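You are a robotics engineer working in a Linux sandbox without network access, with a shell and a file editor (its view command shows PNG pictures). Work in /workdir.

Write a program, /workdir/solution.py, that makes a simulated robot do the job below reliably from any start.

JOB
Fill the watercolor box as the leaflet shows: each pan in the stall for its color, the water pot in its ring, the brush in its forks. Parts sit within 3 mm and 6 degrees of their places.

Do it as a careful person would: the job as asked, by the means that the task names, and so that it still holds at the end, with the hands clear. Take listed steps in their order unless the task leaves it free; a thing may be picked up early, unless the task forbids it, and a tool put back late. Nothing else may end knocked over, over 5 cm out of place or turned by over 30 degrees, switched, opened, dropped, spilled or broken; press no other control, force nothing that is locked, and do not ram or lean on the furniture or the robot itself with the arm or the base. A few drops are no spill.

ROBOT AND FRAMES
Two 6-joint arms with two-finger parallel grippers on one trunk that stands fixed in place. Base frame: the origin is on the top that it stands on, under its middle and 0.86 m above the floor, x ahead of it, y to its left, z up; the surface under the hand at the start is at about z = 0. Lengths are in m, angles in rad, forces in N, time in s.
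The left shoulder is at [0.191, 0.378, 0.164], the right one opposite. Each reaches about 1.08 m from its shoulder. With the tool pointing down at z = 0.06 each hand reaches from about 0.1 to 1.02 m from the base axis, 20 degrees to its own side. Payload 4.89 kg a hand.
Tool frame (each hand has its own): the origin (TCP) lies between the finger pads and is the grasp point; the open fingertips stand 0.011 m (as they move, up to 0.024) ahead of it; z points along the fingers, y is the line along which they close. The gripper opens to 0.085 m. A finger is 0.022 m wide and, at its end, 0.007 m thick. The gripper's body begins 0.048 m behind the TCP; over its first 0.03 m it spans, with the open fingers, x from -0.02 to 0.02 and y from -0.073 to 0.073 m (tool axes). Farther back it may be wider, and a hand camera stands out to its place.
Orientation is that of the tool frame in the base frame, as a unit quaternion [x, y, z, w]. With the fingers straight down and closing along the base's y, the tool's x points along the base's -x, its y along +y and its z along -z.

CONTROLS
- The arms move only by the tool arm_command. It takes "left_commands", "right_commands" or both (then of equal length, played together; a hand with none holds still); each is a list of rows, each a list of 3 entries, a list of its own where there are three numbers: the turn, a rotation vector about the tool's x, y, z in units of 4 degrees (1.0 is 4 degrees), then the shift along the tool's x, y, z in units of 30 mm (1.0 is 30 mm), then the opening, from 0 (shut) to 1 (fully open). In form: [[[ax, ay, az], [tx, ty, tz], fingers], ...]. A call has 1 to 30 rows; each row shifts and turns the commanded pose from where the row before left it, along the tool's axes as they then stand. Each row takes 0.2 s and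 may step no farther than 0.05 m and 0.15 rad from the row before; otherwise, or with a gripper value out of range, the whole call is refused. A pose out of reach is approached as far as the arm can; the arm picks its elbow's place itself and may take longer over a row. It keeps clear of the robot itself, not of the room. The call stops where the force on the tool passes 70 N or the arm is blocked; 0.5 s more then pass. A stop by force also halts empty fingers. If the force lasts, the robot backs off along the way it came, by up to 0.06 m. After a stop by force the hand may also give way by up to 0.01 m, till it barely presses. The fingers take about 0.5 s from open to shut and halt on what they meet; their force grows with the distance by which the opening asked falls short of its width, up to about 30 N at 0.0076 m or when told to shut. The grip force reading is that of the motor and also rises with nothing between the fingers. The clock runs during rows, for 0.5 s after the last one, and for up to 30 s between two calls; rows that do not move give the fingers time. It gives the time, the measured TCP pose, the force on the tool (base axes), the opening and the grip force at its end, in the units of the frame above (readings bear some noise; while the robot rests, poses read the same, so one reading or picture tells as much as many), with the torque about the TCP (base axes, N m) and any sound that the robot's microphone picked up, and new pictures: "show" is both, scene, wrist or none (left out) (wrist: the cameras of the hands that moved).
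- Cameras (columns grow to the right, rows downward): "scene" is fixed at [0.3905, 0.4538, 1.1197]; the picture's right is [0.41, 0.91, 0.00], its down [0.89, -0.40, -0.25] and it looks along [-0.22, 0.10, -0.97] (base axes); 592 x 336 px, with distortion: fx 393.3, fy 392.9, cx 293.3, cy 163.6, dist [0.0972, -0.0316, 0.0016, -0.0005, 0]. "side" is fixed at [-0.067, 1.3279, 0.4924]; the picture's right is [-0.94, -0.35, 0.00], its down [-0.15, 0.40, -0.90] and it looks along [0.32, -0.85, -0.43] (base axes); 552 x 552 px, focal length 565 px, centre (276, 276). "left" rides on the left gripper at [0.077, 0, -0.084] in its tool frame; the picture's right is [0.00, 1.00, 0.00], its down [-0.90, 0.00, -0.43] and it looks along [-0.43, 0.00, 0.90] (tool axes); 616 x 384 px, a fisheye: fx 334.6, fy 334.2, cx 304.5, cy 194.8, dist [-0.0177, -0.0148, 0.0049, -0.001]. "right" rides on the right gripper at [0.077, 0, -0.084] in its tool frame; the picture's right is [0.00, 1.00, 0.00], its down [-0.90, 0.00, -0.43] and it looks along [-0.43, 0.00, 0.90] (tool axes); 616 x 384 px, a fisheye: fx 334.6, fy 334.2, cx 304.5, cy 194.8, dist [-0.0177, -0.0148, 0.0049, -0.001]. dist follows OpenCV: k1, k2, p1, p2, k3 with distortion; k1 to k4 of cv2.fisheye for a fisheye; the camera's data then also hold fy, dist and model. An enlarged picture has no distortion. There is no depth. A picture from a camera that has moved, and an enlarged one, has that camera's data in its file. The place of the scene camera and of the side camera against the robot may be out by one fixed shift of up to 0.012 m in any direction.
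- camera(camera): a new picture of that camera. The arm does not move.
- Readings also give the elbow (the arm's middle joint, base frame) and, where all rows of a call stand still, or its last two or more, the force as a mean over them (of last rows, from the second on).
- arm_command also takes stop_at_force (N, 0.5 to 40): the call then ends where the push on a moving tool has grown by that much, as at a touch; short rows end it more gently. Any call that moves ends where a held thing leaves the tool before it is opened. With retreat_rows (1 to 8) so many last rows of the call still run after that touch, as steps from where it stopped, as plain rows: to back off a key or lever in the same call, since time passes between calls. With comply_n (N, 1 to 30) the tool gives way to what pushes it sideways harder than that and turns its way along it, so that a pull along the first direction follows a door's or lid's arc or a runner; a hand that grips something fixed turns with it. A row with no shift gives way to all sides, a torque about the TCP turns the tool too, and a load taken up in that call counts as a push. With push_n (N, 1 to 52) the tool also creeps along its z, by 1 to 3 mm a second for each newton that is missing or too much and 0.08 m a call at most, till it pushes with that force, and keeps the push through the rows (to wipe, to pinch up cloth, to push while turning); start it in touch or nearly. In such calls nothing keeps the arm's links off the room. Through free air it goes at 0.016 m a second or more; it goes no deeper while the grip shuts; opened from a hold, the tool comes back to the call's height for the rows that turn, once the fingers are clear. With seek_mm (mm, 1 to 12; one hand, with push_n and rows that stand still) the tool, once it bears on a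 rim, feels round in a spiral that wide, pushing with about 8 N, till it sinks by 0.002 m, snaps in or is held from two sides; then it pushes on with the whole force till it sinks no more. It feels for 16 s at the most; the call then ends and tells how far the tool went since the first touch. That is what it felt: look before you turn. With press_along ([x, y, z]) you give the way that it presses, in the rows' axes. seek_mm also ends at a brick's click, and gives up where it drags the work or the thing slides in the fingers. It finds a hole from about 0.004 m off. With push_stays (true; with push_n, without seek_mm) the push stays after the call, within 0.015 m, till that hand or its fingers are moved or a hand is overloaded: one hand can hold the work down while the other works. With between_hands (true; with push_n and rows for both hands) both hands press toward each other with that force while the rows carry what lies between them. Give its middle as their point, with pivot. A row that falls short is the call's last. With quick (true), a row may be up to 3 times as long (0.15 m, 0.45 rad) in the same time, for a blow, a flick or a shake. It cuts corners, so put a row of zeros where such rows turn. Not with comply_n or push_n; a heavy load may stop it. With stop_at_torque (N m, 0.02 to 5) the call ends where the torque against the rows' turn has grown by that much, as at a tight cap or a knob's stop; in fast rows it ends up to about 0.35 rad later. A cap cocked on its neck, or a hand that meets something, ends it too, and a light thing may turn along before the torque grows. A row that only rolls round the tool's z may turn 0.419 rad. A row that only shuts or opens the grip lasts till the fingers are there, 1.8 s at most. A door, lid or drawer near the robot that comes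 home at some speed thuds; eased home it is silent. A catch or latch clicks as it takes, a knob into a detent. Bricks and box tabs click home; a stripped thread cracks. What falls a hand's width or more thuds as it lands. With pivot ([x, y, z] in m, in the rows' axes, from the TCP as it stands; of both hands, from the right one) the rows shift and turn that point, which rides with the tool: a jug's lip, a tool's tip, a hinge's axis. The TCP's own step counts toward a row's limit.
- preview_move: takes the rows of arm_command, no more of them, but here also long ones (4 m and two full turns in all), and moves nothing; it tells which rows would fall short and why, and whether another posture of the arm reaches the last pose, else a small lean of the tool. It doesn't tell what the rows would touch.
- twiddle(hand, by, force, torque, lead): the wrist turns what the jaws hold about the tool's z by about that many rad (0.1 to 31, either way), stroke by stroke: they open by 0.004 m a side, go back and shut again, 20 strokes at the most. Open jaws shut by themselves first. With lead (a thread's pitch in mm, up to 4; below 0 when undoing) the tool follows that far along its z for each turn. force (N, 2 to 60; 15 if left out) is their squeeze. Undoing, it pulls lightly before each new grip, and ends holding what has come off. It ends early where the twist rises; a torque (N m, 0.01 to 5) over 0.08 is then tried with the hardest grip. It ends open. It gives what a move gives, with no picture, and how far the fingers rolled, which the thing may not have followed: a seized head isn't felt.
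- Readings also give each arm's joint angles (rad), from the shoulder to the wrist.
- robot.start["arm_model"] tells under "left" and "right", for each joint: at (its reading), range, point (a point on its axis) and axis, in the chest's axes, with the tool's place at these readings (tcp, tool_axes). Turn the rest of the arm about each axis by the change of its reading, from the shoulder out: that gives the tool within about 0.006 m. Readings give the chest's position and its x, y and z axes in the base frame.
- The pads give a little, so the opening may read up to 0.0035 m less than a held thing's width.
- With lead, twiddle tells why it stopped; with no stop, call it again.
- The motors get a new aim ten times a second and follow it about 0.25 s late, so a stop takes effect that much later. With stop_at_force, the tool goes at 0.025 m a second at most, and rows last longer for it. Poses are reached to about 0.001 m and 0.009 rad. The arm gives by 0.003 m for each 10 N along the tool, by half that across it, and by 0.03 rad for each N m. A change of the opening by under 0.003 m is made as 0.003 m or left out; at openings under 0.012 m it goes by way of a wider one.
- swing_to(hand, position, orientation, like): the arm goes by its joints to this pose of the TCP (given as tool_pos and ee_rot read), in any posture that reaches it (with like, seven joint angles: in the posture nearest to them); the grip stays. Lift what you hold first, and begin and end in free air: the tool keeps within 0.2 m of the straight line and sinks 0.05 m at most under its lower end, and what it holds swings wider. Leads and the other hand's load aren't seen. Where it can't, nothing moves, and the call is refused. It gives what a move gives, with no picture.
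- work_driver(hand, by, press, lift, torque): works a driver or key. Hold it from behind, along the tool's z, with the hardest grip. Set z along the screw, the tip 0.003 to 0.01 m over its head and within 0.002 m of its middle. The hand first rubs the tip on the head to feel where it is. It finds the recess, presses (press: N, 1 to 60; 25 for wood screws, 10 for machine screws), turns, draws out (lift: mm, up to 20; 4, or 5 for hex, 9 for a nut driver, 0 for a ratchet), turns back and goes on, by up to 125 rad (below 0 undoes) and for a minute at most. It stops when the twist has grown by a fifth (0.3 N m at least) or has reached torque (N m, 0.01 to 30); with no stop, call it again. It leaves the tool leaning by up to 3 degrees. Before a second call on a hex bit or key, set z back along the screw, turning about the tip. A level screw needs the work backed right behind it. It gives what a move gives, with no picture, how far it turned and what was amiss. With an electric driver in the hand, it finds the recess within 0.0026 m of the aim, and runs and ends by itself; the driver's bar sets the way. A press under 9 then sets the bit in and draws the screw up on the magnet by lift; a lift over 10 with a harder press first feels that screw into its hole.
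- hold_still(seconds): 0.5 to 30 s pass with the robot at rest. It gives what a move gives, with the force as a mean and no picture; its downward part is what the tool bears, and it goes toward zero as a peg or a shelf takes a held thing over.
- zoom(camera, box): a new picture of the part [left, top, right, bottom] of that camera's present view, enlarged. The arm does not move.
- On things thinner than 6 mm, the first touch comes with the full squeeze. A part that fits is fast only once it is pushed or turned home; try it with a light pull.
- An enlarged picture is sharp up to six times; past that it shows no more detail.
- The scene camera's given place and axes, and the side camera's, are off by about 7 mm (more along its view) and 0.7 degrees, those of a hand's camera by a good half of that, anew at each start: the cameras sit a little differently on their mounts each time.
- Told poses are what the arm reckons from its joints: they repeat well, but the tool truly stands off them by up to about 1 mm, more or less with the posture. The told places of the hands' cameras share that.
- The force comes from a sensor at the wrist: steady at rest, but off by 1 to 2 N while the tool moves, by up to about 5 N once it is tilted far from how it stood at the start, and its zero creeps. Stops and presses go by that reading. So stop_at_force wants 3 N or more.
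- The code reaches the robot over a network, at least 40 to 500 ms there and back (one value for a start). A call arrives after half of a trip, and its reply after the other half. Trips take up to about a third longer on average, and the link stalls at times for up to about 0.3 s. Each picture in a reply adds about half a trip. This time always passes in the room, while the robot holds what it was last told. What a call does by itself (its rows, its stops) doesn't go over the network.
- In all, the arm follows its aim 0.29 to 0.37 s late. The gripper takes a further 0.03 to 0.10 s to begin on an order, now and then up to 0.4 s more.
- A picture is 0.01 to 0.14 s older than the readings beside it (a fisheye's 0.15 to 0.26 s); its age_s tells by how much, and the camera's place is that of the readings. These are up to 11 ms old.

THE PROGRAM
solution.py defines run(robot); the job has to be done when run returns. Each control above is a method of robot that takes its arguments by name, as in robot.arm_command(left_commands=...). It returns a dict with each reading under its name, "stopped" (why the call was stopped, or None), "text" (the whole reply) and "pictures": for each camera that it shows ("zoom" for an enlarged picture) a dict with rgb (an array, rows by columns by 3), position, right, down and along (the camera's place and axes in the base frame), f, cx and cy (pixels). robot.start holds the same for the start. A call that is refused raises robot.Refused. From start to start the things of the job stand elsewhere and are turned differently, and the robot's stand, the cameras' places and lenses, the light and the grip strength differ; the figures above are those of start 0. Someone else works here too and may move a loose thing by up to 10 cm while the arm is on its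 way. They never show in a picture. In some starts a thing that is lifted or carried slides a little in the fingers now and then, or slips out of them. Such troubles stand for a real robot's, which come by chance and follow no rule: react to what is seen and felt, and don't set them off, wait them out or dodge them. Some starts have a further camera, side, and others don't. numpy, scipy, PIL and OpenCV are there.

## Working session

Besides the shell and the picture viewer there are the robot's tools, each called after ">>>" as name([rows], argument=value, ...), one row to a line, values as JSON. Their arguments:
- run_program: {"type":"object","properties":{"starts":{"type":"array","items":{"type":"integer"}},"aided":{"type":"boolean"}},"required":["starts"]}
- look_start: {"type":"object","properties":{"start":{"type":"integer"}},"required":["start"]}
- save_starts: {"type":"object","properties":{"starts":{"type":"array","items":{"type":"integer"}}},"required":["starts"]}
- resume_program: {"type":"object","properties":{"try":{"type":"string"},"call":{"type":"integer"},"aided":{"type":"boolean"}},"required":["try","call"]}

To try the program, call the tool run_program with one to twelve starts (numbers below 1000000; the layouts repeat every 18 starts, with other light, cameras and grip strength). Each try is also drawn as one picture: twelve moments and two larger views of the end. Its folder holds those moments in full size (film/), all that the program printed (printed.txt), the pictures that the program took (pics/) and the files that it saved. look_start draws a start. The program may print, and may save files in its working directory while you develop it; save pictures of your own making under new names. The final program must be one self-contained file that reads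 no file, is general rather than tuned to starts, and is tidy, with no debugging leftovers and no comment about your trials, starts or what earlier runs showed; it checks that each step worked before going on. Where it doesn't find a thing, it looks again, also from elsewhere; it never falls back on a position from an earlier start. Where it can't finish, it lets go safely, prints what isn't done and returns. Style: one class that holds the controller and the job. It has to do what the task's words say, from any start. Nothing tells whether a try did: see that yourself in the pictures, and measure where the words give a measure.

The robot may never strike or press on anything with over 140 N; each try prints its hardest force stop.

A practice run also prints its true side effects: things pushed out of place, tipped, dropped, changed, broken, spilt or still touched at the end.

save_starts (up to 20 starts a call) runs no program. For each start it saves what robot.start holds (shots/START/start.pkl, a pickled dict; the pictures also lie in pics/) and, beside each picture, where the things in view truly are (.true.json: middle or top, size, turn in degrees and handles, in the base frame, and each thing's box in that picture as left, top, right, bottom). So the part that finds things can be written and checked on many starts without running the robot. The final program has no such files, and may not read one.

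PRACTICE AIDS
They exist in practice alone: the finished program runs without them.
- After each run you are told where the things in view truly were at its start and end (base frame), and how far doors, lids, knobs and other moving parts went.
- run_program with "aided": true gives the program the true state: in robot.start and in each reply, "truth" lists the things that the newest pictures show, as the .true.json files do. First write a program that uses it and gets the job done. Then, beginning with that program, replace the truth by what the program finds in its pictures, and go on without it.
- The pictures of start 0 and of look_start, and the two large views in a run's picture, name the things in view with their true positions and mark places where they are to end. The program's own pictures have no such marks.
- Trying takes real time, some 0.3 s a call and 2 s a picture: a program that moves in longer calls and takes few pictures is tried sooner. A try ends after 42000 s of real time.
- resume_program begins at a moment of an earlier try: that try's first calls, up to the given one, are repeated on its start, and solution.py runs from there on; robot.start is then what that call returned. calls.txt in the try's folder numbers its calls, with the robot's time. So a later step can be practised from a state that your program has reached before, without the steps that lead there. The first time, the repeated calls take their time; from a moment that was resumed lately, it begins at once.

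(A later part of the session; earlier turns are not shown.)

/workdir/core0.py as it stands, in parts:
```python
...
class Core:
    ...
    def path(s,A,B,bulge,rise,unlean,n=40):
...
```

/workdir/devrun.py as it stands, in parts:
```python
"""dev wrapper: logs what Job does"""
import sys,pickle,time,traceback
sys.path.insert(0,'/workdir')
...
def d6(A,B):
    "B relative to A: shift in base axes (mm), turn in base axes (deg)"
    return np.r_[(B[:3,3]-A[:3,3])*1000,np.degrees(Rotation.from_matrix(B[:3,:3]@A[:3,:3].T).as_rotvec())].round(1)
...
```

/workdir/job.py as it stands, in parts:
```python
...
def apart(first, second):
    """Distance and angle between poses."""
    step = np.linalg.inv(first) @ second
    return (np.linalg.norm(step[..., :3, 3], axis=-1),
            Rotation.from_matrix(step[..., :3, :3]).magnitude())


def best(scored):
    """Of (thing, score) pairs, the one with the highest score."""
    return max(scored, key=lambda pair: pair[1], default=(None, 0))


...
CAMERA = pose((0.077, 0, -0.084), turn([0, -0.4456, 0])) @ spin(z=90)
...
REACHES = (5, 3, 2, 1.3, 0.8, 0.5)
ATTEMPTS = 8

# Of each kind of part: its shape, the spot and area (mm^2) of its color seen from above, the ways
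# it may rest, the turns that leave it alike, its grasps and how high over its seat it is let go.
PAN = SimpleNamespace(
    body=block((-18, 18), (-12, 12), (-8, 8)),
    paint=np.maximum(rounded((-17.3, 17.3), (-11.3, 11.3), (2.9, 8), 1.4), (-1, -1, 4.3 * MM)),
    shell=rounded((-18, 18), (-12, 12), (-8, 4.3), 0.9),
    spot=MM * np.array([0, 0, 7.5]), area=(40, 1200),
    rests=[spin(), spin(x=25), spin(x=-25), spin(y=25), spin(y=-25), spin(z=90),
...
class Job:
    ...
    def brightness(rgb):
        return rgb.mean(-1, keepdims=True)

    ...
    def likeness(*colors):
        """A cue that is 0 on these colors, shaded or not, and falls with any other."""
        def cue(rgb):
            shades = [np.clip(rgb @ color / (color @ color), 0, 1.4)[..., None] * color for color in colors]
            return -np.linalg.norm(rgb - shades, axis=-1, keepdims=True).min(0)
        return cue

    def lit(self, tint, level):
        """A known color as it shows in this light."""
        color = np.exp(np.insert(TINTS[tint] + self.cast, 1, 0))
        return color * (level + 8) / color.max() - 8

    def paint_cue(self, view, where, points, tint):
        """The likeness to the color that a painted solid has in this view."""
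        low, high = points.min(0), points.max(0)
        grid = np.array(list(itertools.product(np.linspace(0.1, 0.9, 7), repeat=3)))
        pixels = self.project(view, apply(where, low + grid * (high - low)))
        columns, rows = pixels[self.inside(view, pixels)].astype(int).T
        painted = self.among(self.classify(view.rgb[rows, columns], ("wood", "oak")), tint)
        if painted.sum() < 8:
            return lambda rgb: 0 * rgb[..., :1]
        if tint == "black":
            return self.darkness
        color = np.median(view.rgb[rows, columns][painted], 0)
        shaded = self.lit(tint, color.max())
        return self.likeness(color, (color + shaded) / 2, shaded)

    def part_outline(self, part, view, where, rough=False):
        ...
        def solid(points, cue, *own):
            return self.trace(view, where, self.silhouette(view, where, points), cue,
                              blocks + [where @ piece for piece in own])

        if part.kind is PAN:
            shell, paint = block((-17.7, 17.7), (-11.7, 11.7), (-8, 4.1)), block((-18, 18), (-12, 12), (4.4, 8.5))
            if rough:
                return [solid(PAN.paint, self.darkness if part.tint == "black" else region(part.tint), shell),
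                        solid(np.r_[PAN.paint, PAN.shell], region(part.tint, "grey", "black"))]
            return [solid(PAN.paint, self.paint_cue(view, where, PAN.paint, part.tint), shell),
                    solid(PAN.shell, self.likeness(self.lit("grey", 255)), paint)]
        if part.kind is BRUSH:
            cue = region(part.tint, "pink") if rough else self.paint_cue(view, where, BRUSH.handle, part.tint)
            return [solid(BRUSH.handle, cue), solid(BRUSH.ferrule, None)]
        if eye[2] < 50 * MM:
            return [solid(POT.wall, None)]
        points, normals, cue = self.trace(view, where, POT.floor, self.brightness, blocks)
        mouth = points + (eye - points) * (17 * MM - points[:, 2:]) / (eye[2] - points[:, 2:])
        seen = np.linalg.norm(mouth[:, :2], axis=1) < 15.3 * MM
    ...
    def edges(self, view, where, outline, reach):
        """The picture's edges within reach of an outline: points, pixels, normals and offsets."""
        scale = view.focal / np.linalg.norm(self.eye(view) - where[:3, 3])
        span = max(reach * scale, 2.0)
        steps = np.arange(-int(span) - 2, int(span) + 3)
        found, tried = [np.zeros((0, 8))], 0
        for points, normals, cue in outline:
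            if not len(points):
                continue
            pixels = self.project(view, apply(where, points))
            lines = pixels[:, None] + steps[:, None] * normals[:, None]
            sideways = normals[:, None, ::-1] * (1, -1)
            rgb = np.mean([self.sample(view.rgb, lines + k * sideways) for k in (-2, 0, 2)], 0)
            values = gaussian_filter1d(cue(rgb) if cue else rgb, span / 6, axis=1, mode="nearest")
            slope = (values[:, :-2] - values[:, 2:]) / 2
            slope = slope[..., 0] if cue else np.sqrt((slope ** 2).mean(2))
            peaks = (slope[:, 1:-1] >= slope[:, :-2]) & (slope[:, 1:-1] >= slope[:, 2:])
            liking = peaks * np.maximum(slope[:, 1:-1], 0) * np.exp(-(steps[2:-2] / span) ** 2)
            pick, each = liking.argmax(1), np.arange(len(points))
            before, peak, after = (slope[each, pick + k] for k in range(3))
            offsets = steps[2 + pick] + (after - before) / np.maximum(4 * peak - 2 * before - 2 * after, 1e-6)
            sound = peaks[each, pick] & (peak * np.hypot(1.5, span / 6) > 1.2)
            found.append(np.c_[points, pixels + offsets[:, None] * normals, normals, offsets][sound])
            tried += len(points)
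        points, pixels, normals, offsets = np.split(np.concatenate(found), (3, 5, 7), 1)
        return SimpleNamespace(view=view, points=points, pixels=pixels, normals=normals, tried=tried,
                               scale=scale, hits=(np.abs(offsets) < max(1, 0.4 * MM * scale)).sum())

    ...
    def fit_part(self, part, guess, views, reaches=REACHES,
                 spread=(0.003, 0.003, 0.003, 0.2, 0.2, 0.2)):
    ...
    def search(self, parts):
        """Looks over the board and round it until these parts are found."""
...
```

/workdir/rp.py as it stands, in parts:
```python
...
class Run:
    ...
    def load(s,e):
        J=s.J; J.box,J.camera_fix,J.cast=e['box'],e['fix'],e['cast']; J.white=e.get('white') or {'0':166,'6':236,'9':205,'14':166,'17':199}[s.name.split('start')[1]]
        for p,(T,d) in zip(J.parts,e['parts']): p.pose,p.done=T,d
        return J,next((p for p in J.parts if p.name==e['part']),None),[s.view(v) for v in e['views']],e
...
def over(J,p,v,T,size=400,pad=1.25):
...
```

```bash
cd /workdir/runs; for s in 105 112; do echo == $s; grep -B4 -A7 "MISHAP it isn't held" 015_start$s/dev.txt | cut -c1-150; done; grep -h -E "NOT-SEATED|MOVE-SHORT" 015_*/dev.txt | cut -c1-150
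```

```text
== 105
[59 159s]   fit pick [59] 0.92 [293.2 770.3  16. ] [-0.3  0.2  0.1 -0.2 -0.1  0.1]
[61 164s]   move pick [-0.  -0.3  0.2 -0.3  0.2 -0.3] F [0.9, 1.8, 0.5] open 0.036  
[62 166s]   grip 16.0 -> 24.0 33.1 [0.8, 1.7, 0.5]
[64 170s]   MOVE-SHORT go [24.2 76.7 -1.8  2.8 -4.4 50. ] F [-0.6, 0.1, -0.5] open 0.016 stopped in row 11 (left hand): the held thing left the tool; 
[64 170s] MISHAP it isn't held as it should be
[65 172s]   grip 16.0 -> 16.0 0.1 [-0.3, 0.2, -0.4]
[70 178s]   fit <genexpr> [68, 70] 0.03 [288.1 650.6  52.9] [ 0.8 -0.7 -1.5  3.7 -1.2  1. ]
[70 178s]   fit <genexpr> [68, 70] 0.03 [287.7 651.8  55.1] [ 0.4  0.5  0.7 -2.4  0.5 -0.2]
[70 178s]   detect orange pan [68, 70] 0.91 [292. 681.  16.] up 1.00
[70 178s]   fit level [68, 70] 0.84 [291.7 681.   15.9] [-0.2 -0.1 -0.1  0.  -0.  -0.1]
[70 178s] PLAN orange pan direct 24 6.0 [0.38 0.34 0.29 0.  ] [118.  10.] [ 0. 10.]
[72 183s]   fit pick [72] 0.97 [291.5 680.9  15.9] [-0.3 -0.1  0.1 -0.4 -0.1  0. ]
[74 187s]   move pick [ 0.7  0.8 -0.4 -0.1 -0.1  0.2] F [0.5, 1.7, 0.0] open 0.036  
[75 189s]   grip 16.0 -> 24.0 32.9 [0.7, 2.0, 0.5]
[77 195s]   MOVE-SHORT go [ 0.2 -0.5  0.1  0.   0.2  0.1] F [-1.6, -0.1, 0.1] open 0.016 stopped in row 20 (left hand): the held thing left the tool; 
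[77 195s] MISHAP it isn't held as it should be
[78 197s]   grip 16.0 -> 16.0 0.0 [-1.6, -0.2, -0.2]
[83 203s]   fit <genexpr> [81, 83] 0.33 [261.6 571.7  51.5] [  0.4  -3.3  -5.  -36.5  -0.1   0.1]
[83 203s]   fit <genexpr> [81, 83] 0.29 [261.5 574.7  57. ] [ 0.4 -0.3  0.4 -6.2  0.6 -0. ]
[83 203s]   detect orange pan [81, 83] 0.98 [261. 575.  19.] up 1.00
[83 203s]   fit level [81, 83] 0.99 [261.3 575.2  19.7] [ 0.1  0.1 -0.2 -0.  -0.  -0. ]
[83 203s] SEATED orange pan [ 0.2  0.1 -0.2] up [-0.    0.01] yaw 0.0
[87 210s]   fit <genexpr> [85, 87] 0.00 [413.  702.6  12.2] [0. 0. 0. 0. 0. 0.]
== 112
[134 314s]   fit level [132, 134] 0.86 [293.7 688.   16.3] [-0.   0.1 -0.4 -0.1 -0.  -0. ]
[134 314s] PLAN black pan direct 24 6.0 [0.06 0.29 0.87 0.  ] [19. 25.] [ 0. 25.]
[136 319s]   fit pick [136] 0.85 [294.3 688.   16.3] [ 0.6  0.  -0.   0.1  0.  -0. ]
[138 324s]   move pick [-0.7 -0.3  0.5  0.1 -0.  -0. ] F [1.2, -0.1, 0.9] open 0.0359  
[139 326s] MISHAP it isn't held as it should be
[140 328s]   grip 16.0 -> 16.1 0.1 [1.3, 0.1, 0.7]
[145 335s]   fit <genexpr> [143, 145] 0.00 [293.5 687.9  16.8] [0. 0. 0. 0. 0. 0.]
[145 335s]   fit <genexpr> [143, 145] 0.00 [293.5 687.9  16.8] [0. 0. 0. 0. 0. 0.]
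[149 342s]   detect black pan [147, 149] 0.91 [317. 759.  17.] up 1.00
[153 350s]   fit <genexpr> [151, 153] 1.00 [317.6 759.6  16.8] [ 0.1  0.1 -0.   0.3  1.8  0.1]
[153 350s]   fit <genexpr> [151, 153] 1.00 [317.6 759.6  16.8] [ 0.1  0.1 -0.   0.3  1.8  0.1]
[153 350s]   fit level [151, 153] 1.00 [317.7 759.7  16.7] [ 0.1  0.1  0.  -0.   0.   0.1]
--
[274 596s]   fit pick [274] 1.00 [280.5 279.1  16.7] [ 0.2  0.3  0.3 -0.2  0.3 -0. ]
[276 601s]   move pick [-0.3 -0.   0.3 -0.1 -0.2 -0.3] F [1.6, -0.4, 0.2] open 0.0481  
[277 603s]   grip 28.0 -> 35.9 31.3 [1.1, -0.7, 0.1]
[279 607s]   MOVE-SHORT go [ 115.3 -241.8   -3.7   -0.1    0.1  -45.8] F [1.3, -0.3, -0.8] open 0.0281 stopped in row 3 (left hand): the held thing le
[279 607s] MISHAP it isn't held as it should be
[280 608s]   grip 28.0 -> 28.1 0.1 [1.1, -0.2, -0.9]
[285 615s]   fit <genexpr> [283, 285] 0.00 [307.2 363.8  53.5] [0. 0. 0. 0. 0. 0.]
[285 615s]   fit <genexpr> [283, 285] 0.00 [307.2 363.8  53.5] [0. 0. 0. 0. 0. 0.]
[285 615s]   detect blue pan [283, 285] 1.00 [290. 293.  21.] up -0.01
[285 615s]   fit level [283, 285] 0.91 [290.  292.9  20.7] [-0.3 -0.3  0.1  0.  -0.   0.3]
[285 615s] PLAN blue pan STAGE 36 6.0 [0.06 0.17 0.23 3.96] [19. 15.] [60. 15.]
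[287 621s]   fit pick [287] 1.00 [290.4 293.7  21.6] [ 0.4  0.8  0.8 -0.1  0.1 -0.3]
[254 548s]   MOVE-SHORT place [-0.1  0.6  1.5  0.1 -0.  -0.2] F [0.7, 1.4, 0.6] open 0.0372 stopped in row 8 (left hand): the force on the tool change
[224 535s]   MOVE-SHORT go [  99.6 -212.2   -4.5   -0.6   -0.5  -73.9] F [0.6, -0.8, -1.0] open 0.0266 stopped in row 3 (left hand): the held thing le
[47 141s]   MOVE-SHORT place [ 0.5 -0.4  3.6  0.  -0.2  0.2] F [-0.7, 0.4, 0.5] open 0.024 stopped in row 6 (left hand): the force on the tool changed
[64 170s]   MOVE-SHORT go [24.2 76.7 -1.8  2.8 -4.4 50. ] F [-0.6, 0.1, -0.5] open 0.016 stopped in row 11 (left hand): the held thing left the tool; 
[77 195s]   MOVE-SHORT go [ 0.2 -0.5  0.1  0.   0.2  0.1] F [-1.6, -0.1, 0.1] open 0.016 stopped in row 20 (left hand): the held thing left the tool; 
[330 663s]   MOVE-SHORT place [ 0.2 -0.3  2.8  0.3 -0.2 -0. ] F [-1.1, -0.2, -0.6] open 0.0376 stopped in row 6 (left hand): the force on the tool cha
[336 670s] NOT-SEATED water pot [0.5 0.6 2.5] up [5.54 2.37] yaw -16.9
[100 251s]   MOVE-SHORT place [ 0.8  0.7  1.5 -0.3  0.3  0.1] F [-1.1, -2.4, 0.6] open 0.036 stopped in row 8 (left hand): the force on the tool chang
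[121 289s]   MOVE-SHORT place [ 0.5 -0.3  1.8  0.1  0.3 -0.1] F [-1.9, -3.8, 1.6] open 0.036 stopped in row 8 (left hand): the force on the tool chang
[320 666s]   MOVE-SHORT place [-0.   0.   0.7  0.   0.2  0.3] F [-1.3, 0.5, 2.6] open 0.024 stopped in row 8 (left hand): the force on the tool change
[358 741s]   MOVE-SHORT place [ 0.4 -0.6  3.4  0.1  0.1 -0.2] F [0.4, 0.2, 0.9] open 0.0368 stopped in row 6 (left hand): the force on the tool change
[364 750s] NOT-SEATED water pot [0.4 1.1 1.3] up [ 0.17 -6.43] yaw 27.2
[80 216s]   MOVE-SHORT place [ 0.3  0.2  0.5 -0.1  0.1 -0.4] F [-1.6, 0.5, 2.8] open 0.0358 stopped in row 7 (left hand): the force on the tool change
[101 258s]   MOVE-SHORT place [ 0.  -0.  -0.1  0.3  0.1  0.1] F [-1.0, 0.8, 0.5] open 0.0358 stopped in row 8 (left hand): the force on the tool chang
[224 522s]   MOVE-SHORT place [-0.2 -0.   0.7  0.1  0.1  0.2] F [-0.7, 0.4, 1.9] open 0.0358 stopped in row 7 (left hand): the force on the tool chang
[223 491s]   MOVE-SHORT place [-0.3  0.   2.9 -0.1 -0.  -0.1] F [1.0, -0.1, -0.3] open 0.0359 stopped in row 6 (left hand): the force on the tool chan
[279 607s]   MOVE-SHORT go [ 115.3 -241.8   -3.7   -0.1    0.1  -45.8] F [1.3, -0.3, -0.8] open 0.0281 stopped in row 3 (left hand): the held thing le
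[296 639s]   MOVE-SHORT place [ 0.1 -0.5  0.8 -0.2 -0.3 -0. ] F [2.3, -0.9, -0.1] open 0.0359 stopped in row 7 (left hand): the force on the tool chan
[103 244s]   MOVE-SHORT place [-0.1  0.2  1.   0.1  0.2  0.2] F [-0.3, -0.6, 3.5] open 0.024 stopped in row 7 (left hand): the force on the tool chang
[243 490s]   MOVE-SHORT place [ 0.8 -0.1  0.1 -0.3 -0.  -0.1] F [-0.7, -1.0, 2.6] open 0.024 stopped in row 8 (left hand): the force on the tool chang
[268 589s]   MOVE-SHORT place [ 0.1 -0.1  2.6  0.2 -0.2  0. ] F [1.3, 0.5, -0.3] open 0.0375 stopped in row 7 (left hand): the force on the tool chang
[274 598s] NOT-SEATED water pot [0.5 0.2 2.2] up [-3.88 -4.42] yaw -14.2
```

```bash
cd /workdir && cat > c1.py <<'E'
from rp import *
R=Run('015_start115')
ims=[]
for e in R.log:
    if e['n'] in(122,131) and e['part']:
        J,p,vs,e=R.load(e)
        if e['tag']=='<genexpr>' and len(ims)>=2 and e['res'][1]<.9 and len(ims)>=4: continue
        for v in vs: ims.append(over(J,p,v,e['res'][0],380,1.1))
print(len(ims))
cv2.imwrite('viz/a.png',np.vstack([np.hstack(ims[:4]),np.hstack(ims[4:8])])[...,::-1])
E
python c1.py; python - <<'E'
import re,glob
import numpy as np
rows=[]
for f in sorted(glob.glob('/workdir/runs/015_*/dev.txt')):
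    L=open(f).read().split('\n')
    for i,l in enumerate(L):
        if 'SEATED' in l:
            j=i-1; lv=None; fr=[]
            while ' fit ' in L[j] or 'detect' in L[j]:
                m=re.search(r'\] (\d\.\d\d) ',L[j])
                if 'fit level' in L[j]: lv=float(m.group(1))
                else: fr.append(float(m.group(1)))
                j-=1
                if L[j].split()[0]!=l.split()[0]: break
            if lv is None or lv-max(fr)<-.06: print(f[-11:-8],lv,fr,l[:100])
            rows.append((lv or 0,max(fr)))
r=np.array(rows);print(len(r),np.quantile(r[:,1],[0,.05,.25,.5]))
E
```

```text
8
100 None [0.89, 0.89, 0.51, 0.62] [281 650s] SEATED brush [-0.1 -0.5 -0.5] up [0.   1.19] yaw -0.3
101 None [0.74, 0.91, 0.48, 0.6] [291 680s] SEATED brush [0.2 1.6 0.1] up [0.   1.08] yaw -0.5
102 None [0.87, 0.84, 0.62, 0.48] [281 596s] SEATED brush [-0.1 -0.1 -0.1] up [0.   1.32] yaw 0.0
103 None [0.73, 0.79, 0.57, 0.56] [327 753s] SEATED brush [ 0.8  0.4 -1. ] up [-0.    0.63] yaw 0.9
105 None [0.95, 0.77, 0.56, 0.55] [336 670s] NOT-SEATED water pot [0.5 0.6 2.5] up [5.54 2.37] yaw -16.9
105 None [0.8, 0.84, 0.42, 0.78] [374 740s] SEATED brush [-0.4  1.  -0.9] up [-0.    0.67] yaw -0.1
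106 None [0.68, 0.88, 0.47, 0.88] [315 683s] SEATED brush [-0.7  1.3 -1.5] up [0.   1.32] yaw -0.6
109 None [0.67, 0.81, 0.52, 0.57] [279 536s] SEATED brush [ 0.2  1.3 -1.4] up [-0.   0.6] yaw 0.0
110 0.76 [0.77, 0.93, 0.85, 0.9] [303 623s] SEATED green pan [-0.9  0.4  0.1] up [-0.01 -0.  ] yaw 0.8
110 None [0.76, 0.82, 0.67, 0.77] [364 750s] NOT-SEATED water pot [0.4 1.1 1.3] up [ 0.17 -6.43] yaw 27.2
110 None [0.79, 0.79, 0.59, 0.58] [402 820s] SEATED brush [ 0.5  0.8 -0.6] up [-0.    0.31] yaw -0.3
111 None [0.88, 0.87, 0.48, 0.64] [315 721s] SEATED brush [-0.3 -0.  -0.4] up [0.   1.19] yaw 0.1
112 None [0.88, 0.9, 0.6, 0.85] [361 772s] SEATED brush [-0.   0.1  0. ] up [-0.    1.05] yaw 0.3
113 0.73 [0.83, 0.84, 0.81, 0.83] [168 353s] SEATED black pan [0.1 0.2 0. ] up [ 0.01 -0.01] yaw 0.0
113 0.86 [0.91, 0.92, 0.93, 0.93] [308 608s] SEATED water pot [-0.2 -0.2  0.5] up [-0.06 -0.05] yaw 42.2
113 None [0.89, 0.87, 0.58, 0.85] [329 644s] SEATED brush [-0.1  0.8 -0.3] up [-0.    1.07] yaw -0.5
115 0.77 [0.97, 0.85, 0.85, 0.85] [131 306s] SEATED yellow pan [ 0.5 -0.1  0.2] up [ 0.   -0.01] yaw 0.1
115 0.79 [0.96, 0.96, 0.93, 0.94] [211 468s] SEATED brown pan [-0.4 -0.6 -0.1] up [ 0.02 -0.01] yaw -0.2
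115 0.86 [0.98, 0.98, 0.98, 0.98] [232 511s] SEATED green pan [ 0.7 -1.1 -0.4] up [-0.   -0.01] yaw 0.4
115 None [0.96, 0.95, 0.96, 0.96] [274 598s] NOT-SEATED water pot [0.5 0.2 2.2] up [-3.88 -4.42] yaw -14.2
115 None [0.73, 0.87, 0.49, 0.57] [312 673s] SEATED brush [ 0.1  1.7 -0.7] up [0.   0.91] yaw 0.6
147 [0.76 0.84 0.96 0.98]
```

View /workdir/viz/a.png

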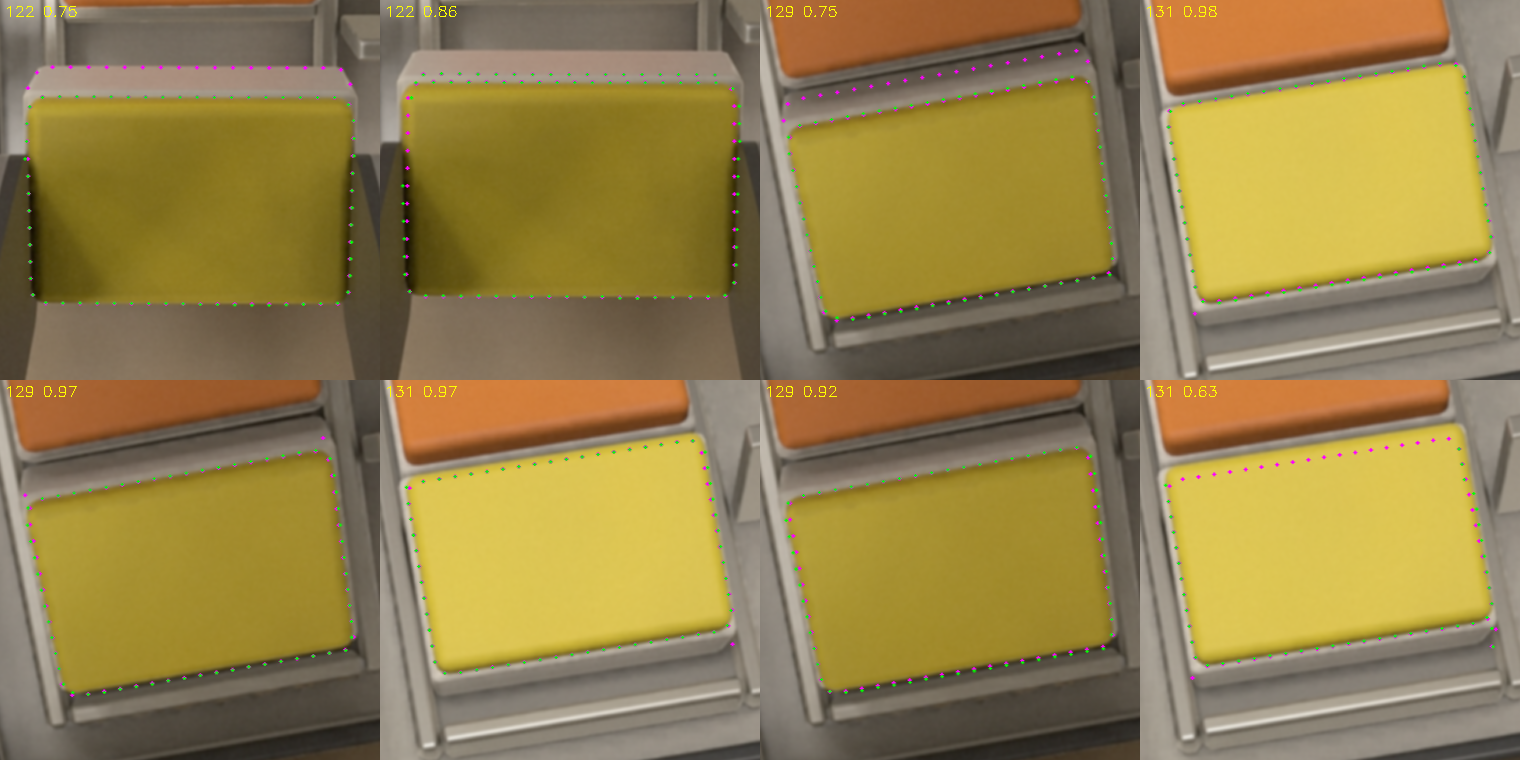

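```bash
cd /workdir && cat > c2.py <<'E'
from rp import *
import os
for d in sorted(glob.glob('runs/015_*')):
    R=Run(os.path.basename(d)); H=[e for e in R.log if e['tag']=='measure_hold']
    for a,b in zip(H[::2],H[1::2]):
        T=a['views'][0]['camera']@np.linalg.inv(CAMERA)
        f=lambda e:np.r_[T[:3,:3].T@d6(e['guess'],e['res'][0])[:3],T[:3,:3].T@d6(e['guess'],e['res'][0])[3:]].round(1)
        if b['res'][1]>a['res'][1]+.05 or np.abs(f(a)[:3]).max()>1.8 or a['res'][1]<.55: print(d[-3:],a['n'],a['part'][:6],'%.2f'%a['res'][1],f(a),'%.2f'%b['res'][1],f(b))
E
python c2.py
```

```text
100 124 yellow 0.60 [-0.5 -0.2 -0.4  0.2 -0.1 -0.3] 0.86 [-1.6 -0.   2.4  0.3 11.1 -0.3]
101 122 yellow 0.68 [ 1.  -0.4 -1.3 -0.1  0.5 -0.1] 0.74 [ 2.  -0.3 -2.8 -0.  -2.2 -0.1]
101 197 brown  0.68 [ 0.  -0.4 -0.1  0.1  0.  -0.2] 0.73 [ 0.1 -0.3 -0.1  0.1  1.1 -0.2]
102 79 pink p 0.53 [ 0.8 -0.  -0.1 -0.   0.1  0.1] 0.51 [ 1.5  0.1 -0.8 -0.1  1.8  0.2]
102 144 black  0.80 [-1.2  1.2 -1.   0.3 -0.1 -0.2] 0.98 [-2.1  1.1 -0.3  0.4 -4.7 -0.1]
102 251 water  0.56 [ 0.8  0.2 -0.6 -1.5  2.2 -0.5] 0.62 [ 1.1 -0.7 -3.9  4.9 -6.2  1.7]
103 80 pink p 0.10 [ 0.8  0.   0.2 -0.  -0.1  0.1] 0.56 [ 2.6  0.1  0.2 -0.   1.2 -0. ]
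103 101 red pa 0.78 [ 2.   0.3  0.2  0.1 -0.   0.1] 0.77 [ 2.3  0.3 -0.   0.1  0.7  0. ]
103 144 black  0.81 [ 0.6 -0.9  1.3 -0.1  0.2 -0.2] 0.98 [-0.5 -0.8  2.3 -0.2 -4.6 -0. ]
103 186 brown  0.53 [ 1.4 -0.1  1.   0.1 -0.2 -0.1] 0.53 [ 1.4 -0.1  1.   0.1 -0.7 -0.1]
103 259 blue p 0.73 [ 1.  -0.3  0.3 -0.  -0.1 -0. ] 1.00 [ 1.6 -0.3  1.3 -0.1  0.1  0. ]
103 276 blue p 0.90 [ 3.   0.3 -0.5 -0.  -0.1  0.2] 0.89 [ 3.2  0.3 -0.7 -0.   0.   0.2]
105 124 pink p 0.50 [ 0.5  0.3 -0.4  0.  -0.4  0. ] 0.49 [ 2.4 -0.1 -2.3 -0.1  4.2 -0.1]
105 221 black  0.81 [ 0.5 -0.9  0.2 -0.2 -0.7 -0.1] 0.93 [-0.8 -0.7  1.3 -0.3 -6.3  0.2]
106 118 red pa 0.67 [ 0.5  0.5  0.5  0.4 -0.3 -0.3] 0.88 [ 0.5  0.5  1.1  0.5  5.2 -0.4]
109 80 pink p 0.51 [ 1.6  0.1 -0.2 -0.1 -0.4  0.2] 0.51 [ 2.   0.1 -0.7 -0.1  0.8  0.2]
109 101 red pa 0.76 [ 2.2  0.2 -0.3  0.2 -0.1 -0. ] 0.74 [ -0.4   0.3   1.7   0.1 -12.6  -0. ]
109 207 green  0.60 [ 0.2  0.  -0.2  0.1  0.1 -0.1] 1.00 [ 1.9 -0.   0.9  0.1 -0.3 -0.1]
109 228 blue p 0.77 [ 0.4  0.1  2.9 -0.1 -1.4  0.3] 0.76 [ 0.3  0.1  2.7 -0.2 -3.7  0.3]
110 93 pink p 0.52 [ 1.6 -0.   0.2 -0.1 -0.8  0.3] 0.53 [ 2.2 -0.2 -0.5 -0.2  0.3  0.2]
110 257 brown  0.69 [-1.2 -0.7 -0.9 -0.2 -0.2  0.2] 0.80 [-3.4 -0.4  1.1 -0.2 -9.   0.3]
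110 355 water  0.88 [-2.  -0.5 -0.5 -0.2 -0.1 -0.1] 0.88 [-2.  -0.5 -0.5 -0.2 -0.1 -0.1]
111 38 purple 1.00 [ 1.2  0.4  1.9  0.1 -0.7 -0. ] 1.00 [ 1.1  0.4  2.   0.1 -0.9 -0. ]
111 77 orange 0.63 [ 1.   0.2 -0.3 -0.   0.6 -0. ] 0.78 [ 1.3  0.1  0.  -0.   6.5 -0. ]
112 79 pink p 0.54 [ 1.1  0.2 -0.4 -0.1  0.5 -0. ] 0.55 [ 1.5  0.2 -0.8 -0.   1.2  0.1]
112 161 black  0.82 [-0.4 -0.9  0.7 -0.1 -0.  -0.3] 0.97 [-1.7 -0.8  1.7 -0.2 -5.7 -0.1]
112 242 green  0.45 [-0.2  0.9  0.2  0.1  0.   0.1] 0.97 [2.1 1.  1.2 0.1 2.2 0.2]
112 310 blue p 0.75 [ 0.1  0.7  2.9  0.1 -1.   0.1] 0.75 [-0.2  0.7  3.3 -0.  -0.7  0.1]
113 159 black  0.83 [-0.1  0.3  0.2 -0.1 -0.   0.2] 0.99 [-1.1  0.3  1.  -0.1 -5.4  0.2]
115 80 pink p 0.52 [ 1.   0.1 -0.1 -0.1 -0.2 -0. ] 0.51 [ 2.1  0.1 -1.2 -0.1  3.2  0.1]
115 122 yellow 0.75 [ 1.1  0.3 -0.  -0.1 -0.   0.1] 0.86 [ -1.3   0.3   1.9   0.  -13.1   0.1]
115 160 black  0.83 [-0.9 -0.5 -0.3 -0.1  0.2  0. ] 0.99 [-1.7 -0.5  0.4 -0.2 -4.5  0.2]
115 202 brown  0.56 [-0.3  0.4  0.4  0.1  0.   0. ] 0.78 [-0.4  0.4  0.8  0.1  0.9 -0. ]
```

```bash
cd /workdir && cat > c3.py <<'E'
from rp import *
import sys
ims=[]
for a in sys.argv[1:]:
    s,n=a.split('/'); R=Run(os.path.basename(glob.glob('runs/*_start'+s)[-1]))
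    for e in R.log:
        if e['n']==int(n) and e['tag']=='measure_hold':
            J,p,vs,e=R.load(e); ims.append(over(J,p,vs[0],e['res'][0],300,1.15))
while len(ims)%4: ims.append(ims[0]*0)
cv2.imwrite('viz/a.png',np.vstack([np.hstack(ims[i:i+4]) for i in range(0,len(ims),4)])[...,::-1])
E
sed -i 's/^import sys/import sys,os/' c3.py; python c3.py 103/80 103/276 109/207 109/228 112/242 103/144 110/257 109/101
```

```text
(no output)
```

View /workdir/viz/a.png

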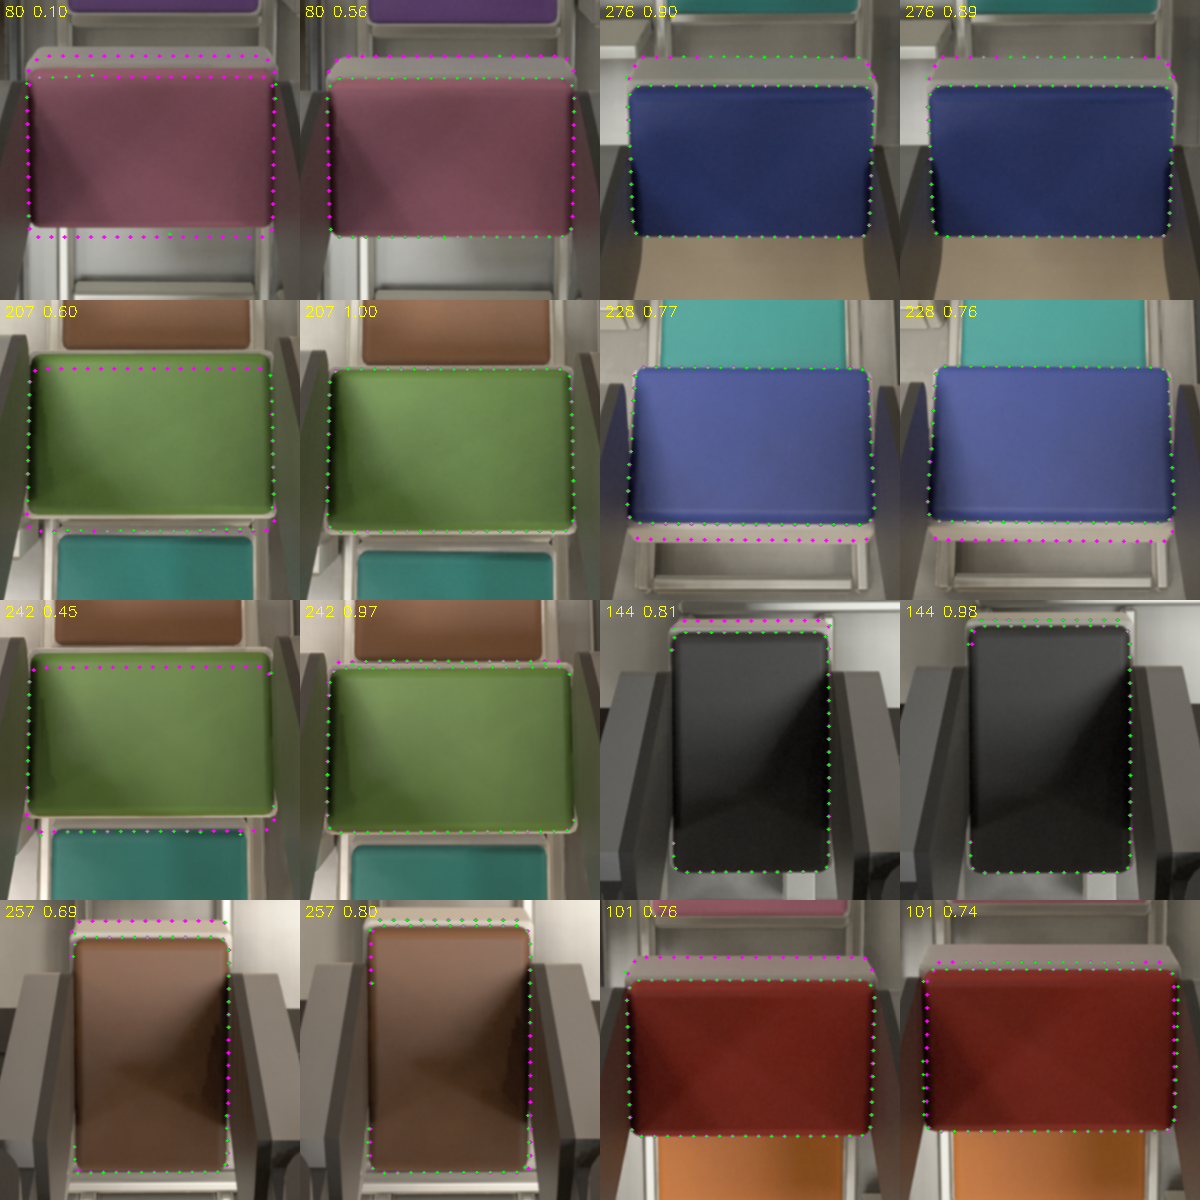

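```bash
cd /workdir && cat > bench.py <<'E'
"""re-fit logged views. kinds: box (post-place), hand, board"""
from rp import *
import sys,os
from multiprocessing import Pool
def tilt(T): return np.degrees(np.arccos(np.clip(abs(T[2,2]),0,1)))
def work(name):
    R=Run(name); out=[]; seen=set()
    for e in R.log:
        key=(e['n'],e['tag'])
        if e['part'] is None or key in seen or e['tag'] not in('<genexpr>','measure_hold','refit','measure'): continue
        seen.add(key)
        if not any(k in e['part'] for k in WHAT): continue
        J,p,vs,e=R.load(e); p.pose=e['guess']
        if e['tag']=='measure_hold':
            if 'hand' not in MODE: continue
            T=vs[0].camera@np.linalg.inv(CAMERA); jaws=np.abs((np.linalg.inv(T)@p.pose)[1,:3])
            a=J.fit_part(p,p.pose,vs,REACHES,np.r_[0.003-0.0025*jaws,0.012+0.005*jaws])
            b=J.fit_part(p,p.pose,vs,REACHES,np.r_[0.004-0.0035*jaws,0.012+0.15*jaws])
            f=lambda X:np.r_[T[:3,:3].T@d6(p.pose,X)[:3],T[:3,:3].T@d6(p.pose,X)[3:]].round(1)
            out.append(('hand',name[-3:],e['n'],p.name[:6],a[1],f(a[0]),b[1],f(b[0])))
        elif e['res'][1]>.4:
            near=apart(J.box@p.seat,p.pose)[0]<.01
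            if ('box' if near else 'board') not in MODE: continue
            rs=[J.fit_part(p,p.pose,vs,r) for r in(REACHES,REACHES[3:])]
            T,s=best(rs); S=np.linalg.inv(J.box@p.seat)@T
            if near: out.append(('box',name[-3:],e['n'],p.name[:6],s,np.r_[S[:3,3]*1000,np.degrees(S[:2,2])].round(1),tilt(T),[round(r[1],2) for r in rs]))
            else: out.append(('board',name[-3:],e['n'],p.name[:6],s,np.r_[T[2,3]*1000,np.degrees(T[:2,2])].round(1),tilt(T),[round(r[1],2) for r in rs]))
    return out
MODE=sys.argv[1].split(','); WHAT=sys.argv[2].split(',')
if __name__=='__main__':
    names=[os.path.basename(d) for g in (sys.argv[3:] or ['015']) for d in sorted(glob.glob('runs/%s_*'%g))]
    O=sum(Pool(2).map(work,names),[])
    q=lambda x:np.quantile(x,[0,.05,.5,.9,.97,1]).round(2)
    B=[o for o in O if o[0]=='box']
    if B:
        print('box',len(B),'score',q([o[4] for o in B]),'tilt',q([o[6] for o in B]),'z',q([o[5][2] for o in B]))
        for o in sorted(B,key=lambda o:-o[6])[:7]: print('  ',*o[1:4],'%.2f'%o[4],o[5],o[7])
    B=[o for o in O if o[0]=='board' and abs(o[5][0]-(16 if 'pan' in WHAT else 25))<1.1]
    if B: print('board',len(B),'score',q([o[4] for o in B]),'tilt',q([o[6] for o in B]))
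    B=[o for o in O if o[0]=='hand']
    if B:
        print('hand',len(B),'score',q([o[4] for o in B]),'gain',q([o[6]-o[4] for o in B]),'rot',q([abs(o[7][4]) for o in B]))
        print('   x',q([o[5][0] for o in B]),'z',q([o[5][2] for o in B]))
        for o in sorted(B,key=lambda o:-abs(o[7][4]))[:7]: print('  ',*o[1:4],'%.2f'%o[4],o[5][:3],'%.2f'%o[6],o[7])
E
export OMP_NUM_THREADS=1 OPENBLAS_NUM_THREADS=1; time python bench.py box,hand,board pan
```

```text
box 119 score [0.76 0.86 0.98 0.99 1.   1.  ] tilt [ 0.03  0.17  0.73  2.    3.37 12.19] z [-1.3  -0.8  -0.2   0.42  0.9   2.6 ]
   115 131 yellow 0.85 [ 0.5 -1.1  2.6  0.5 12.1] [np.float64(0.85), np.float64(0.85)]
   110 303 green  0.90 [-0.5  0.5  0.  -4.1 -1.1] [np.float64(0.9), np.float64(0.85)]
   112 130 yellow 0.97 [-0.2 -0.4 -0.4 -0.4  3.7] [np.float64(0.97), np.float64(0.97)]
   113 168 black  0.83 [ 0.2  0.5  0.7 -0.8 -3.3] [np.float64(0.83), np.float64(0.81)]
   101 206 brown  0.82 [ 0.7 -0.   0.9 -3.  -1.3] [np.float64(0.82), np.float64(0.8)]
   101 152 black  0.76 [-0.4  0.9  1.  -0.8 -2.8] [np.float64(0.76), np.float64(0.75)]
   100 47 purple 0.85 [-0.8 -0.2  0.   0.6  2.5] [np.float64(0.84), np.float64(0.85)]
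board 98 score [0.62 0.82 0.93 1.   1.   1.  ] tilt [ 0.03  0.22  0.85  2.41  5.88 24.46]
hand 133 score [0.5  0.55 0.78 0.99 1.   1.  ] gain [-0.24 -0.09  0.    0.06  0.17  0.23] rot [ 0.    0.1   0.9   5.08 10.71 14.2 ]
   x [-2.5  -0.98  0.4   1.7   2.1   3.2 ] z [-2.1  -1.1  -0.1   1.26  1.91  3.4 ]
   112 182 teal p 0.76 [ 0.7 -0.5  0.1] 0.77 [ -3.9  -0.1   4.6  -0.1 -14.2   0.3]
   115 181 teal p 0.77 [-0.3 -0.4 -0.5] 0.77 [ -4.5  -0.    3.7  -0.  -13.8   0.3]
   115 122 yellow 0.75 [ 1.3  0.3 -0.1] 0.84 [ -1.3   0.5   1.9  -0.  -13.1   0.2]
   103 238 green  0.93 [1.3 0.1 0.7] 0.86 [ 3.   0.1 -0.1  0.  10.9 -0.1]
   110 167 yellow 0.93 [ 1.7 -0.2  1.8] 0.85 [ 3.3 -0.2  0.9  0.  10.7 -0. ]
   106 226 green  1.00 [1.6 0.2 0.3] 0.94 [  1.    0.2  -0.6   0.1 -10.1  -0.1]
   102 209 green  0.93 [ 0.5 -0.4 -0.5] 0.88 [ 1.3 -0.4 -0.2 -0.1  9.1 -0.1]
real	0m47.540s
user	1m2.055s
sys	0m1.131s
```

```bash
cd /workdir && python - <<'E'
s=open('job.py').read()
def rep(a,b):
    global s
    assert s.count(a)==1,(s.count(a),a)
    s=s.replace(a,b)
rep("slope = slope[..., 0] if cue else","slope = slope.max(2) if cue else")
rep('''                    solid(PAN.shell, self.likeness(self.lit("grey", 255)), paint)]''','''                    solid(PAN.shell, self.shell_cue, paint)]''')
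rep('''    def paint_cue(self''','''    def shell_cue(self, rgb):
        """Two cues that fall from a white shell to any color, or to another shade of white."""
        return self.likeness(self.lit("grey", 255))(rgb) + self.brightness(rgb) * (W, -W)

    def paint_cue(self''')
rep('''            sound = peaks[each, pick] & (peak * np.hypot(1.5, span / 6) > 1.2)
''','''            least = max(1.2 / np.hypot(1.5, span / 6), Q * np.quantile(peak, 0.8))
            sound = peaks[each, pick] & (peak > least)
''')
rep("ATTEMPTS = 8\n","ATTEMPTS = 8\nimport os;W=float(os.environ.get('W',.5));Q=float(os.environ.get('Q',.1))\n")
open('job.py','w').write(s)
E
sed -i 's/\[round(r\[1\],2) for r in rs\]/np.round([r[1] for r in rs],2)/g' bench.py
export OMP_NUM_THREADS=1 OPENBLAS_NUM_THREADS=1; for p in "0.5 0" "0.5 0.15" "0.3 0.15"; do set -- $p; echo "W=$1 Q=$2"; W=$1 Q=$2 python bench.py box,hand,board pan | awk '/^   [0-9]/{if(++n>4)next} !/^   [0-9]/{n=0} 1'; done
```

```text
W=0.5 Q=0
box 119 score [0.8  0.89 1.   1.   1.   1.  ] tilt [ 0.05  0.19  0.75  1.96  3.44 16.19] z [-1.3  -0.8  -0.2   0.42  0.9   2.1 ]
   115 131 yellow 0.90 [ 0.5 -1.7  2.1  0.2 16. ] [0.9  0.89]
   110 303 green  0.94 [-0.5  0.5  0.  -4.2 -1. ] [0.94 0.86]
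   101 206 brown  0.89 [ 0.7 -0.   1.  -3.7 -0.5] [0.85 0.89]
   112 130 yellow 0.98 [-0.2 -0.4 -0.4 -0.5  3.5] [0.98 0.98]
board 98 score [0.64 0.9  1.   1.   1.   1.  ] tilt [ 0.02  0.13  0.61  1.56  5.82 89.33]
hand 133 score [0.58 0.72 0.95 1.   1.   1.  ] gain [-0.23 -0.06  0.    0.01  0.07  0.2 ] rot [ 0.    0.1   0.5   4.6  10.51 14.1 ]
   x [-1.8  -0.94  0.4   1.7   2.2   3.2 ] z [-2.1  -1.24 -0.2   0.9   1.8   3.5 ]
   112 182 teal p 1.00 [ 0.8 -0.5 -0.1] 0.77 [ -3.8  -0.1   4.7  -0.1 -14.1   0.3]
   115 181 teal p 0.98 [-0.1 -0.4 -0.7] 0.77 [ -4.5  -0.    3.7  -0.  -13.8   0.3]
   115 122 yellow 1.00 [ 1.4  0.3 -0.1] 0.86 [ -1.3   0.5   1.9  -0.  -13.2   0.2]
   103 238 green  0.93 [1.3 0.1 0.7] 0.89 [ 2.9  0.1 -0.   0.1 10.7 -0. ]
W=0.5 Q=0.15
box 119 score [0.8  0.88 1.   1.   1.   1.  ] tilt [ 0.05  0.21  0.71  1.96  3.44 11.84] z [-1.3  -0.8  -0.2   0.42  0.9   2.6 ]
   115 131 yellow 0.89 [ 0.4 -1.1  2.6  0.8 11.7] [0.87 0.89]
   110 303 green  0.88 [-0.5  0.5 -0.  -4.3 -0.2] [0.88 0.77]
   101 206 brown  0.89 [ 0.7 -0.   1.  -3.7 -0.5] [0.85 0.89]
   112 130 yellow 0.98 [-0.2 -0.4 -0.4 -0.5  3.5] [0.98 0.98]
board 97 score [0.64 0.91 1.   1.   1.   1.  ] tilt [ 0.02  0.13  0.63  1.39  3.42 24.45]
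hand 133 score [0.47 0.61 0.77 0.95 1.   1.  ] gain [-0.26 -0.03  0.    0.01  0.04  0.18] rot [ 0.    0.1   0.5   4.64 10.6  14.2 ]
   x [-1.9  -0.94  0.4   1.68  2.01  3.2 ] z [-2.   -1.14 -0.1   0.98  1.9   3.7 ]
   112 182 teal p 0.79 [ 0.8 -0.5 -0.1] 0.54 [ -4.   -0.2   4.8  -0.1 -14.2   0.1]
   115 181 teal p 0.70 [-0.1 -0.4 -0.8] 0.59 [ -4.6  -0.2   3.8  -0.1 -13.8   0.1]
   115 122 yellow 0.82 [ 1.4  0.2 -0.1] 0.73 [ -1.7   0.3   2.4  -0.1 -13.    0.1]
   103 238 green  0.70 [1.2 0.1 0.7] 0.69 [ 3.1  0.1 -0.3  0.  10.6 -0.1]
W=0.3 Q=0.15
box 119 score [0.8  0.88 1.   1.   1.   1.  ] tilt [ 0.05  0.2   0.71  1.97  3.45 11.79] z [-1.3  -0.8  -0.2   0.42  0.9   2.6 ]
   115 131 yellow 0.89 [ 0.4 -1.1  2.6  0.8 11.7] [0.87 0.89]
   110 303 green  0.88 [-0.5  0.5 -0.  -4.4 -0.4] [0.88 0.77]
   101 206 brown  0.89 [ 0.7 -0.   1.  -3.7 -0.5] [0.85 0.89]
   112 130 yellow 0.98 [-0.2 -0.4 -0.4 -0.5  3.5] [0.98 0.98]
board 96 score [0.62 0.92 1.   1.   1.   1.  ] tilt [ 0.02  0.13  0.65  1.43  3.57 24.46]
hand 133 score [0.44 0.6  0.74 0.93 0.99 1.  ] gain [-0.26 -0.02  0.    0.02  0.09  0.2 ] rot [ 0.    0.1   0.5   4.34 10.6  14.2 ]
   x [-1.9  -0.94  0.4   1.7   2.01  3.2 ] z [-2.   -1.14 -0.1   1.    1.9   3.6 ]
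   112 182 teal p 0.79 [ 0.8 -0.5 -0.1] 0.54 [ -4.   -0.2   4.8  -0.1 -14.2   0.1]
   115 181 teal p 0.60 [-0.1 -0.4 -0.8] 0.59 [ -4.6  -0.2   3.8  -0.1 -13.8   0.1]
   115 122 yellow 0.72 [ 1.3  0.2 -0.2] 0.73 [ -1.7   0.3   2.4  -0.1 -12.9   0.1]
   103 238 green  0.70 [1.2 0.1 0.7] 0.69 [ 3.1  0.1 -0.3  0.1 10.7 -0. ]
```

```bash
cd /workdir && cat > c4.py <<'E'
from rp import *
import sys,os
ims=[]
for a in sys.argv[2:]:
    s,n,*k=a.split('/'); R=Run(os.path.basename(glob.glob('runs/*_start'+s)[-1]))
    E=[e for e in R.log if e['n']==int(n) and e['part']]
    for i in (map(int,k[0]) if k else range(len(E))):
        J,p,vs,e=R.load(E[i]); print(a,e['tag'],'%.2f'%e['res'][1],d6(J.box@p.seat,e['res'][0]))
        for v in vs: ims.append(over(J,p,v,e['res'][0],int(sys.argv[1]),1.1))
while len(ims)%4: ims.append(ims[0]*0)
cv2.imwrite('viz/a.png',np.vstack([np.hstack(ims[i:i+4]) for i in range(0,len(ims),4)])[...,::-1])
E
python c4.py 400 100/281/03 106/315/03
```

```text
100/281/03 <genexpr> 0.62 [-0.2 -0.7  0.7 -1.   5.7 -0.5]
100/281/03 <genexpr> 0.89 [-0.1 -0.5 -0.5  1.2  5.9 -0.2]
106/315/03 <genexpr> 0.88 [-0.7  1.3 -1.3  1.  -9.1 -0.7]
106/315/03 <genexpr> 0.68 [-0.2  1.  -0.4 -0.3 -2.7  0.1]
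```

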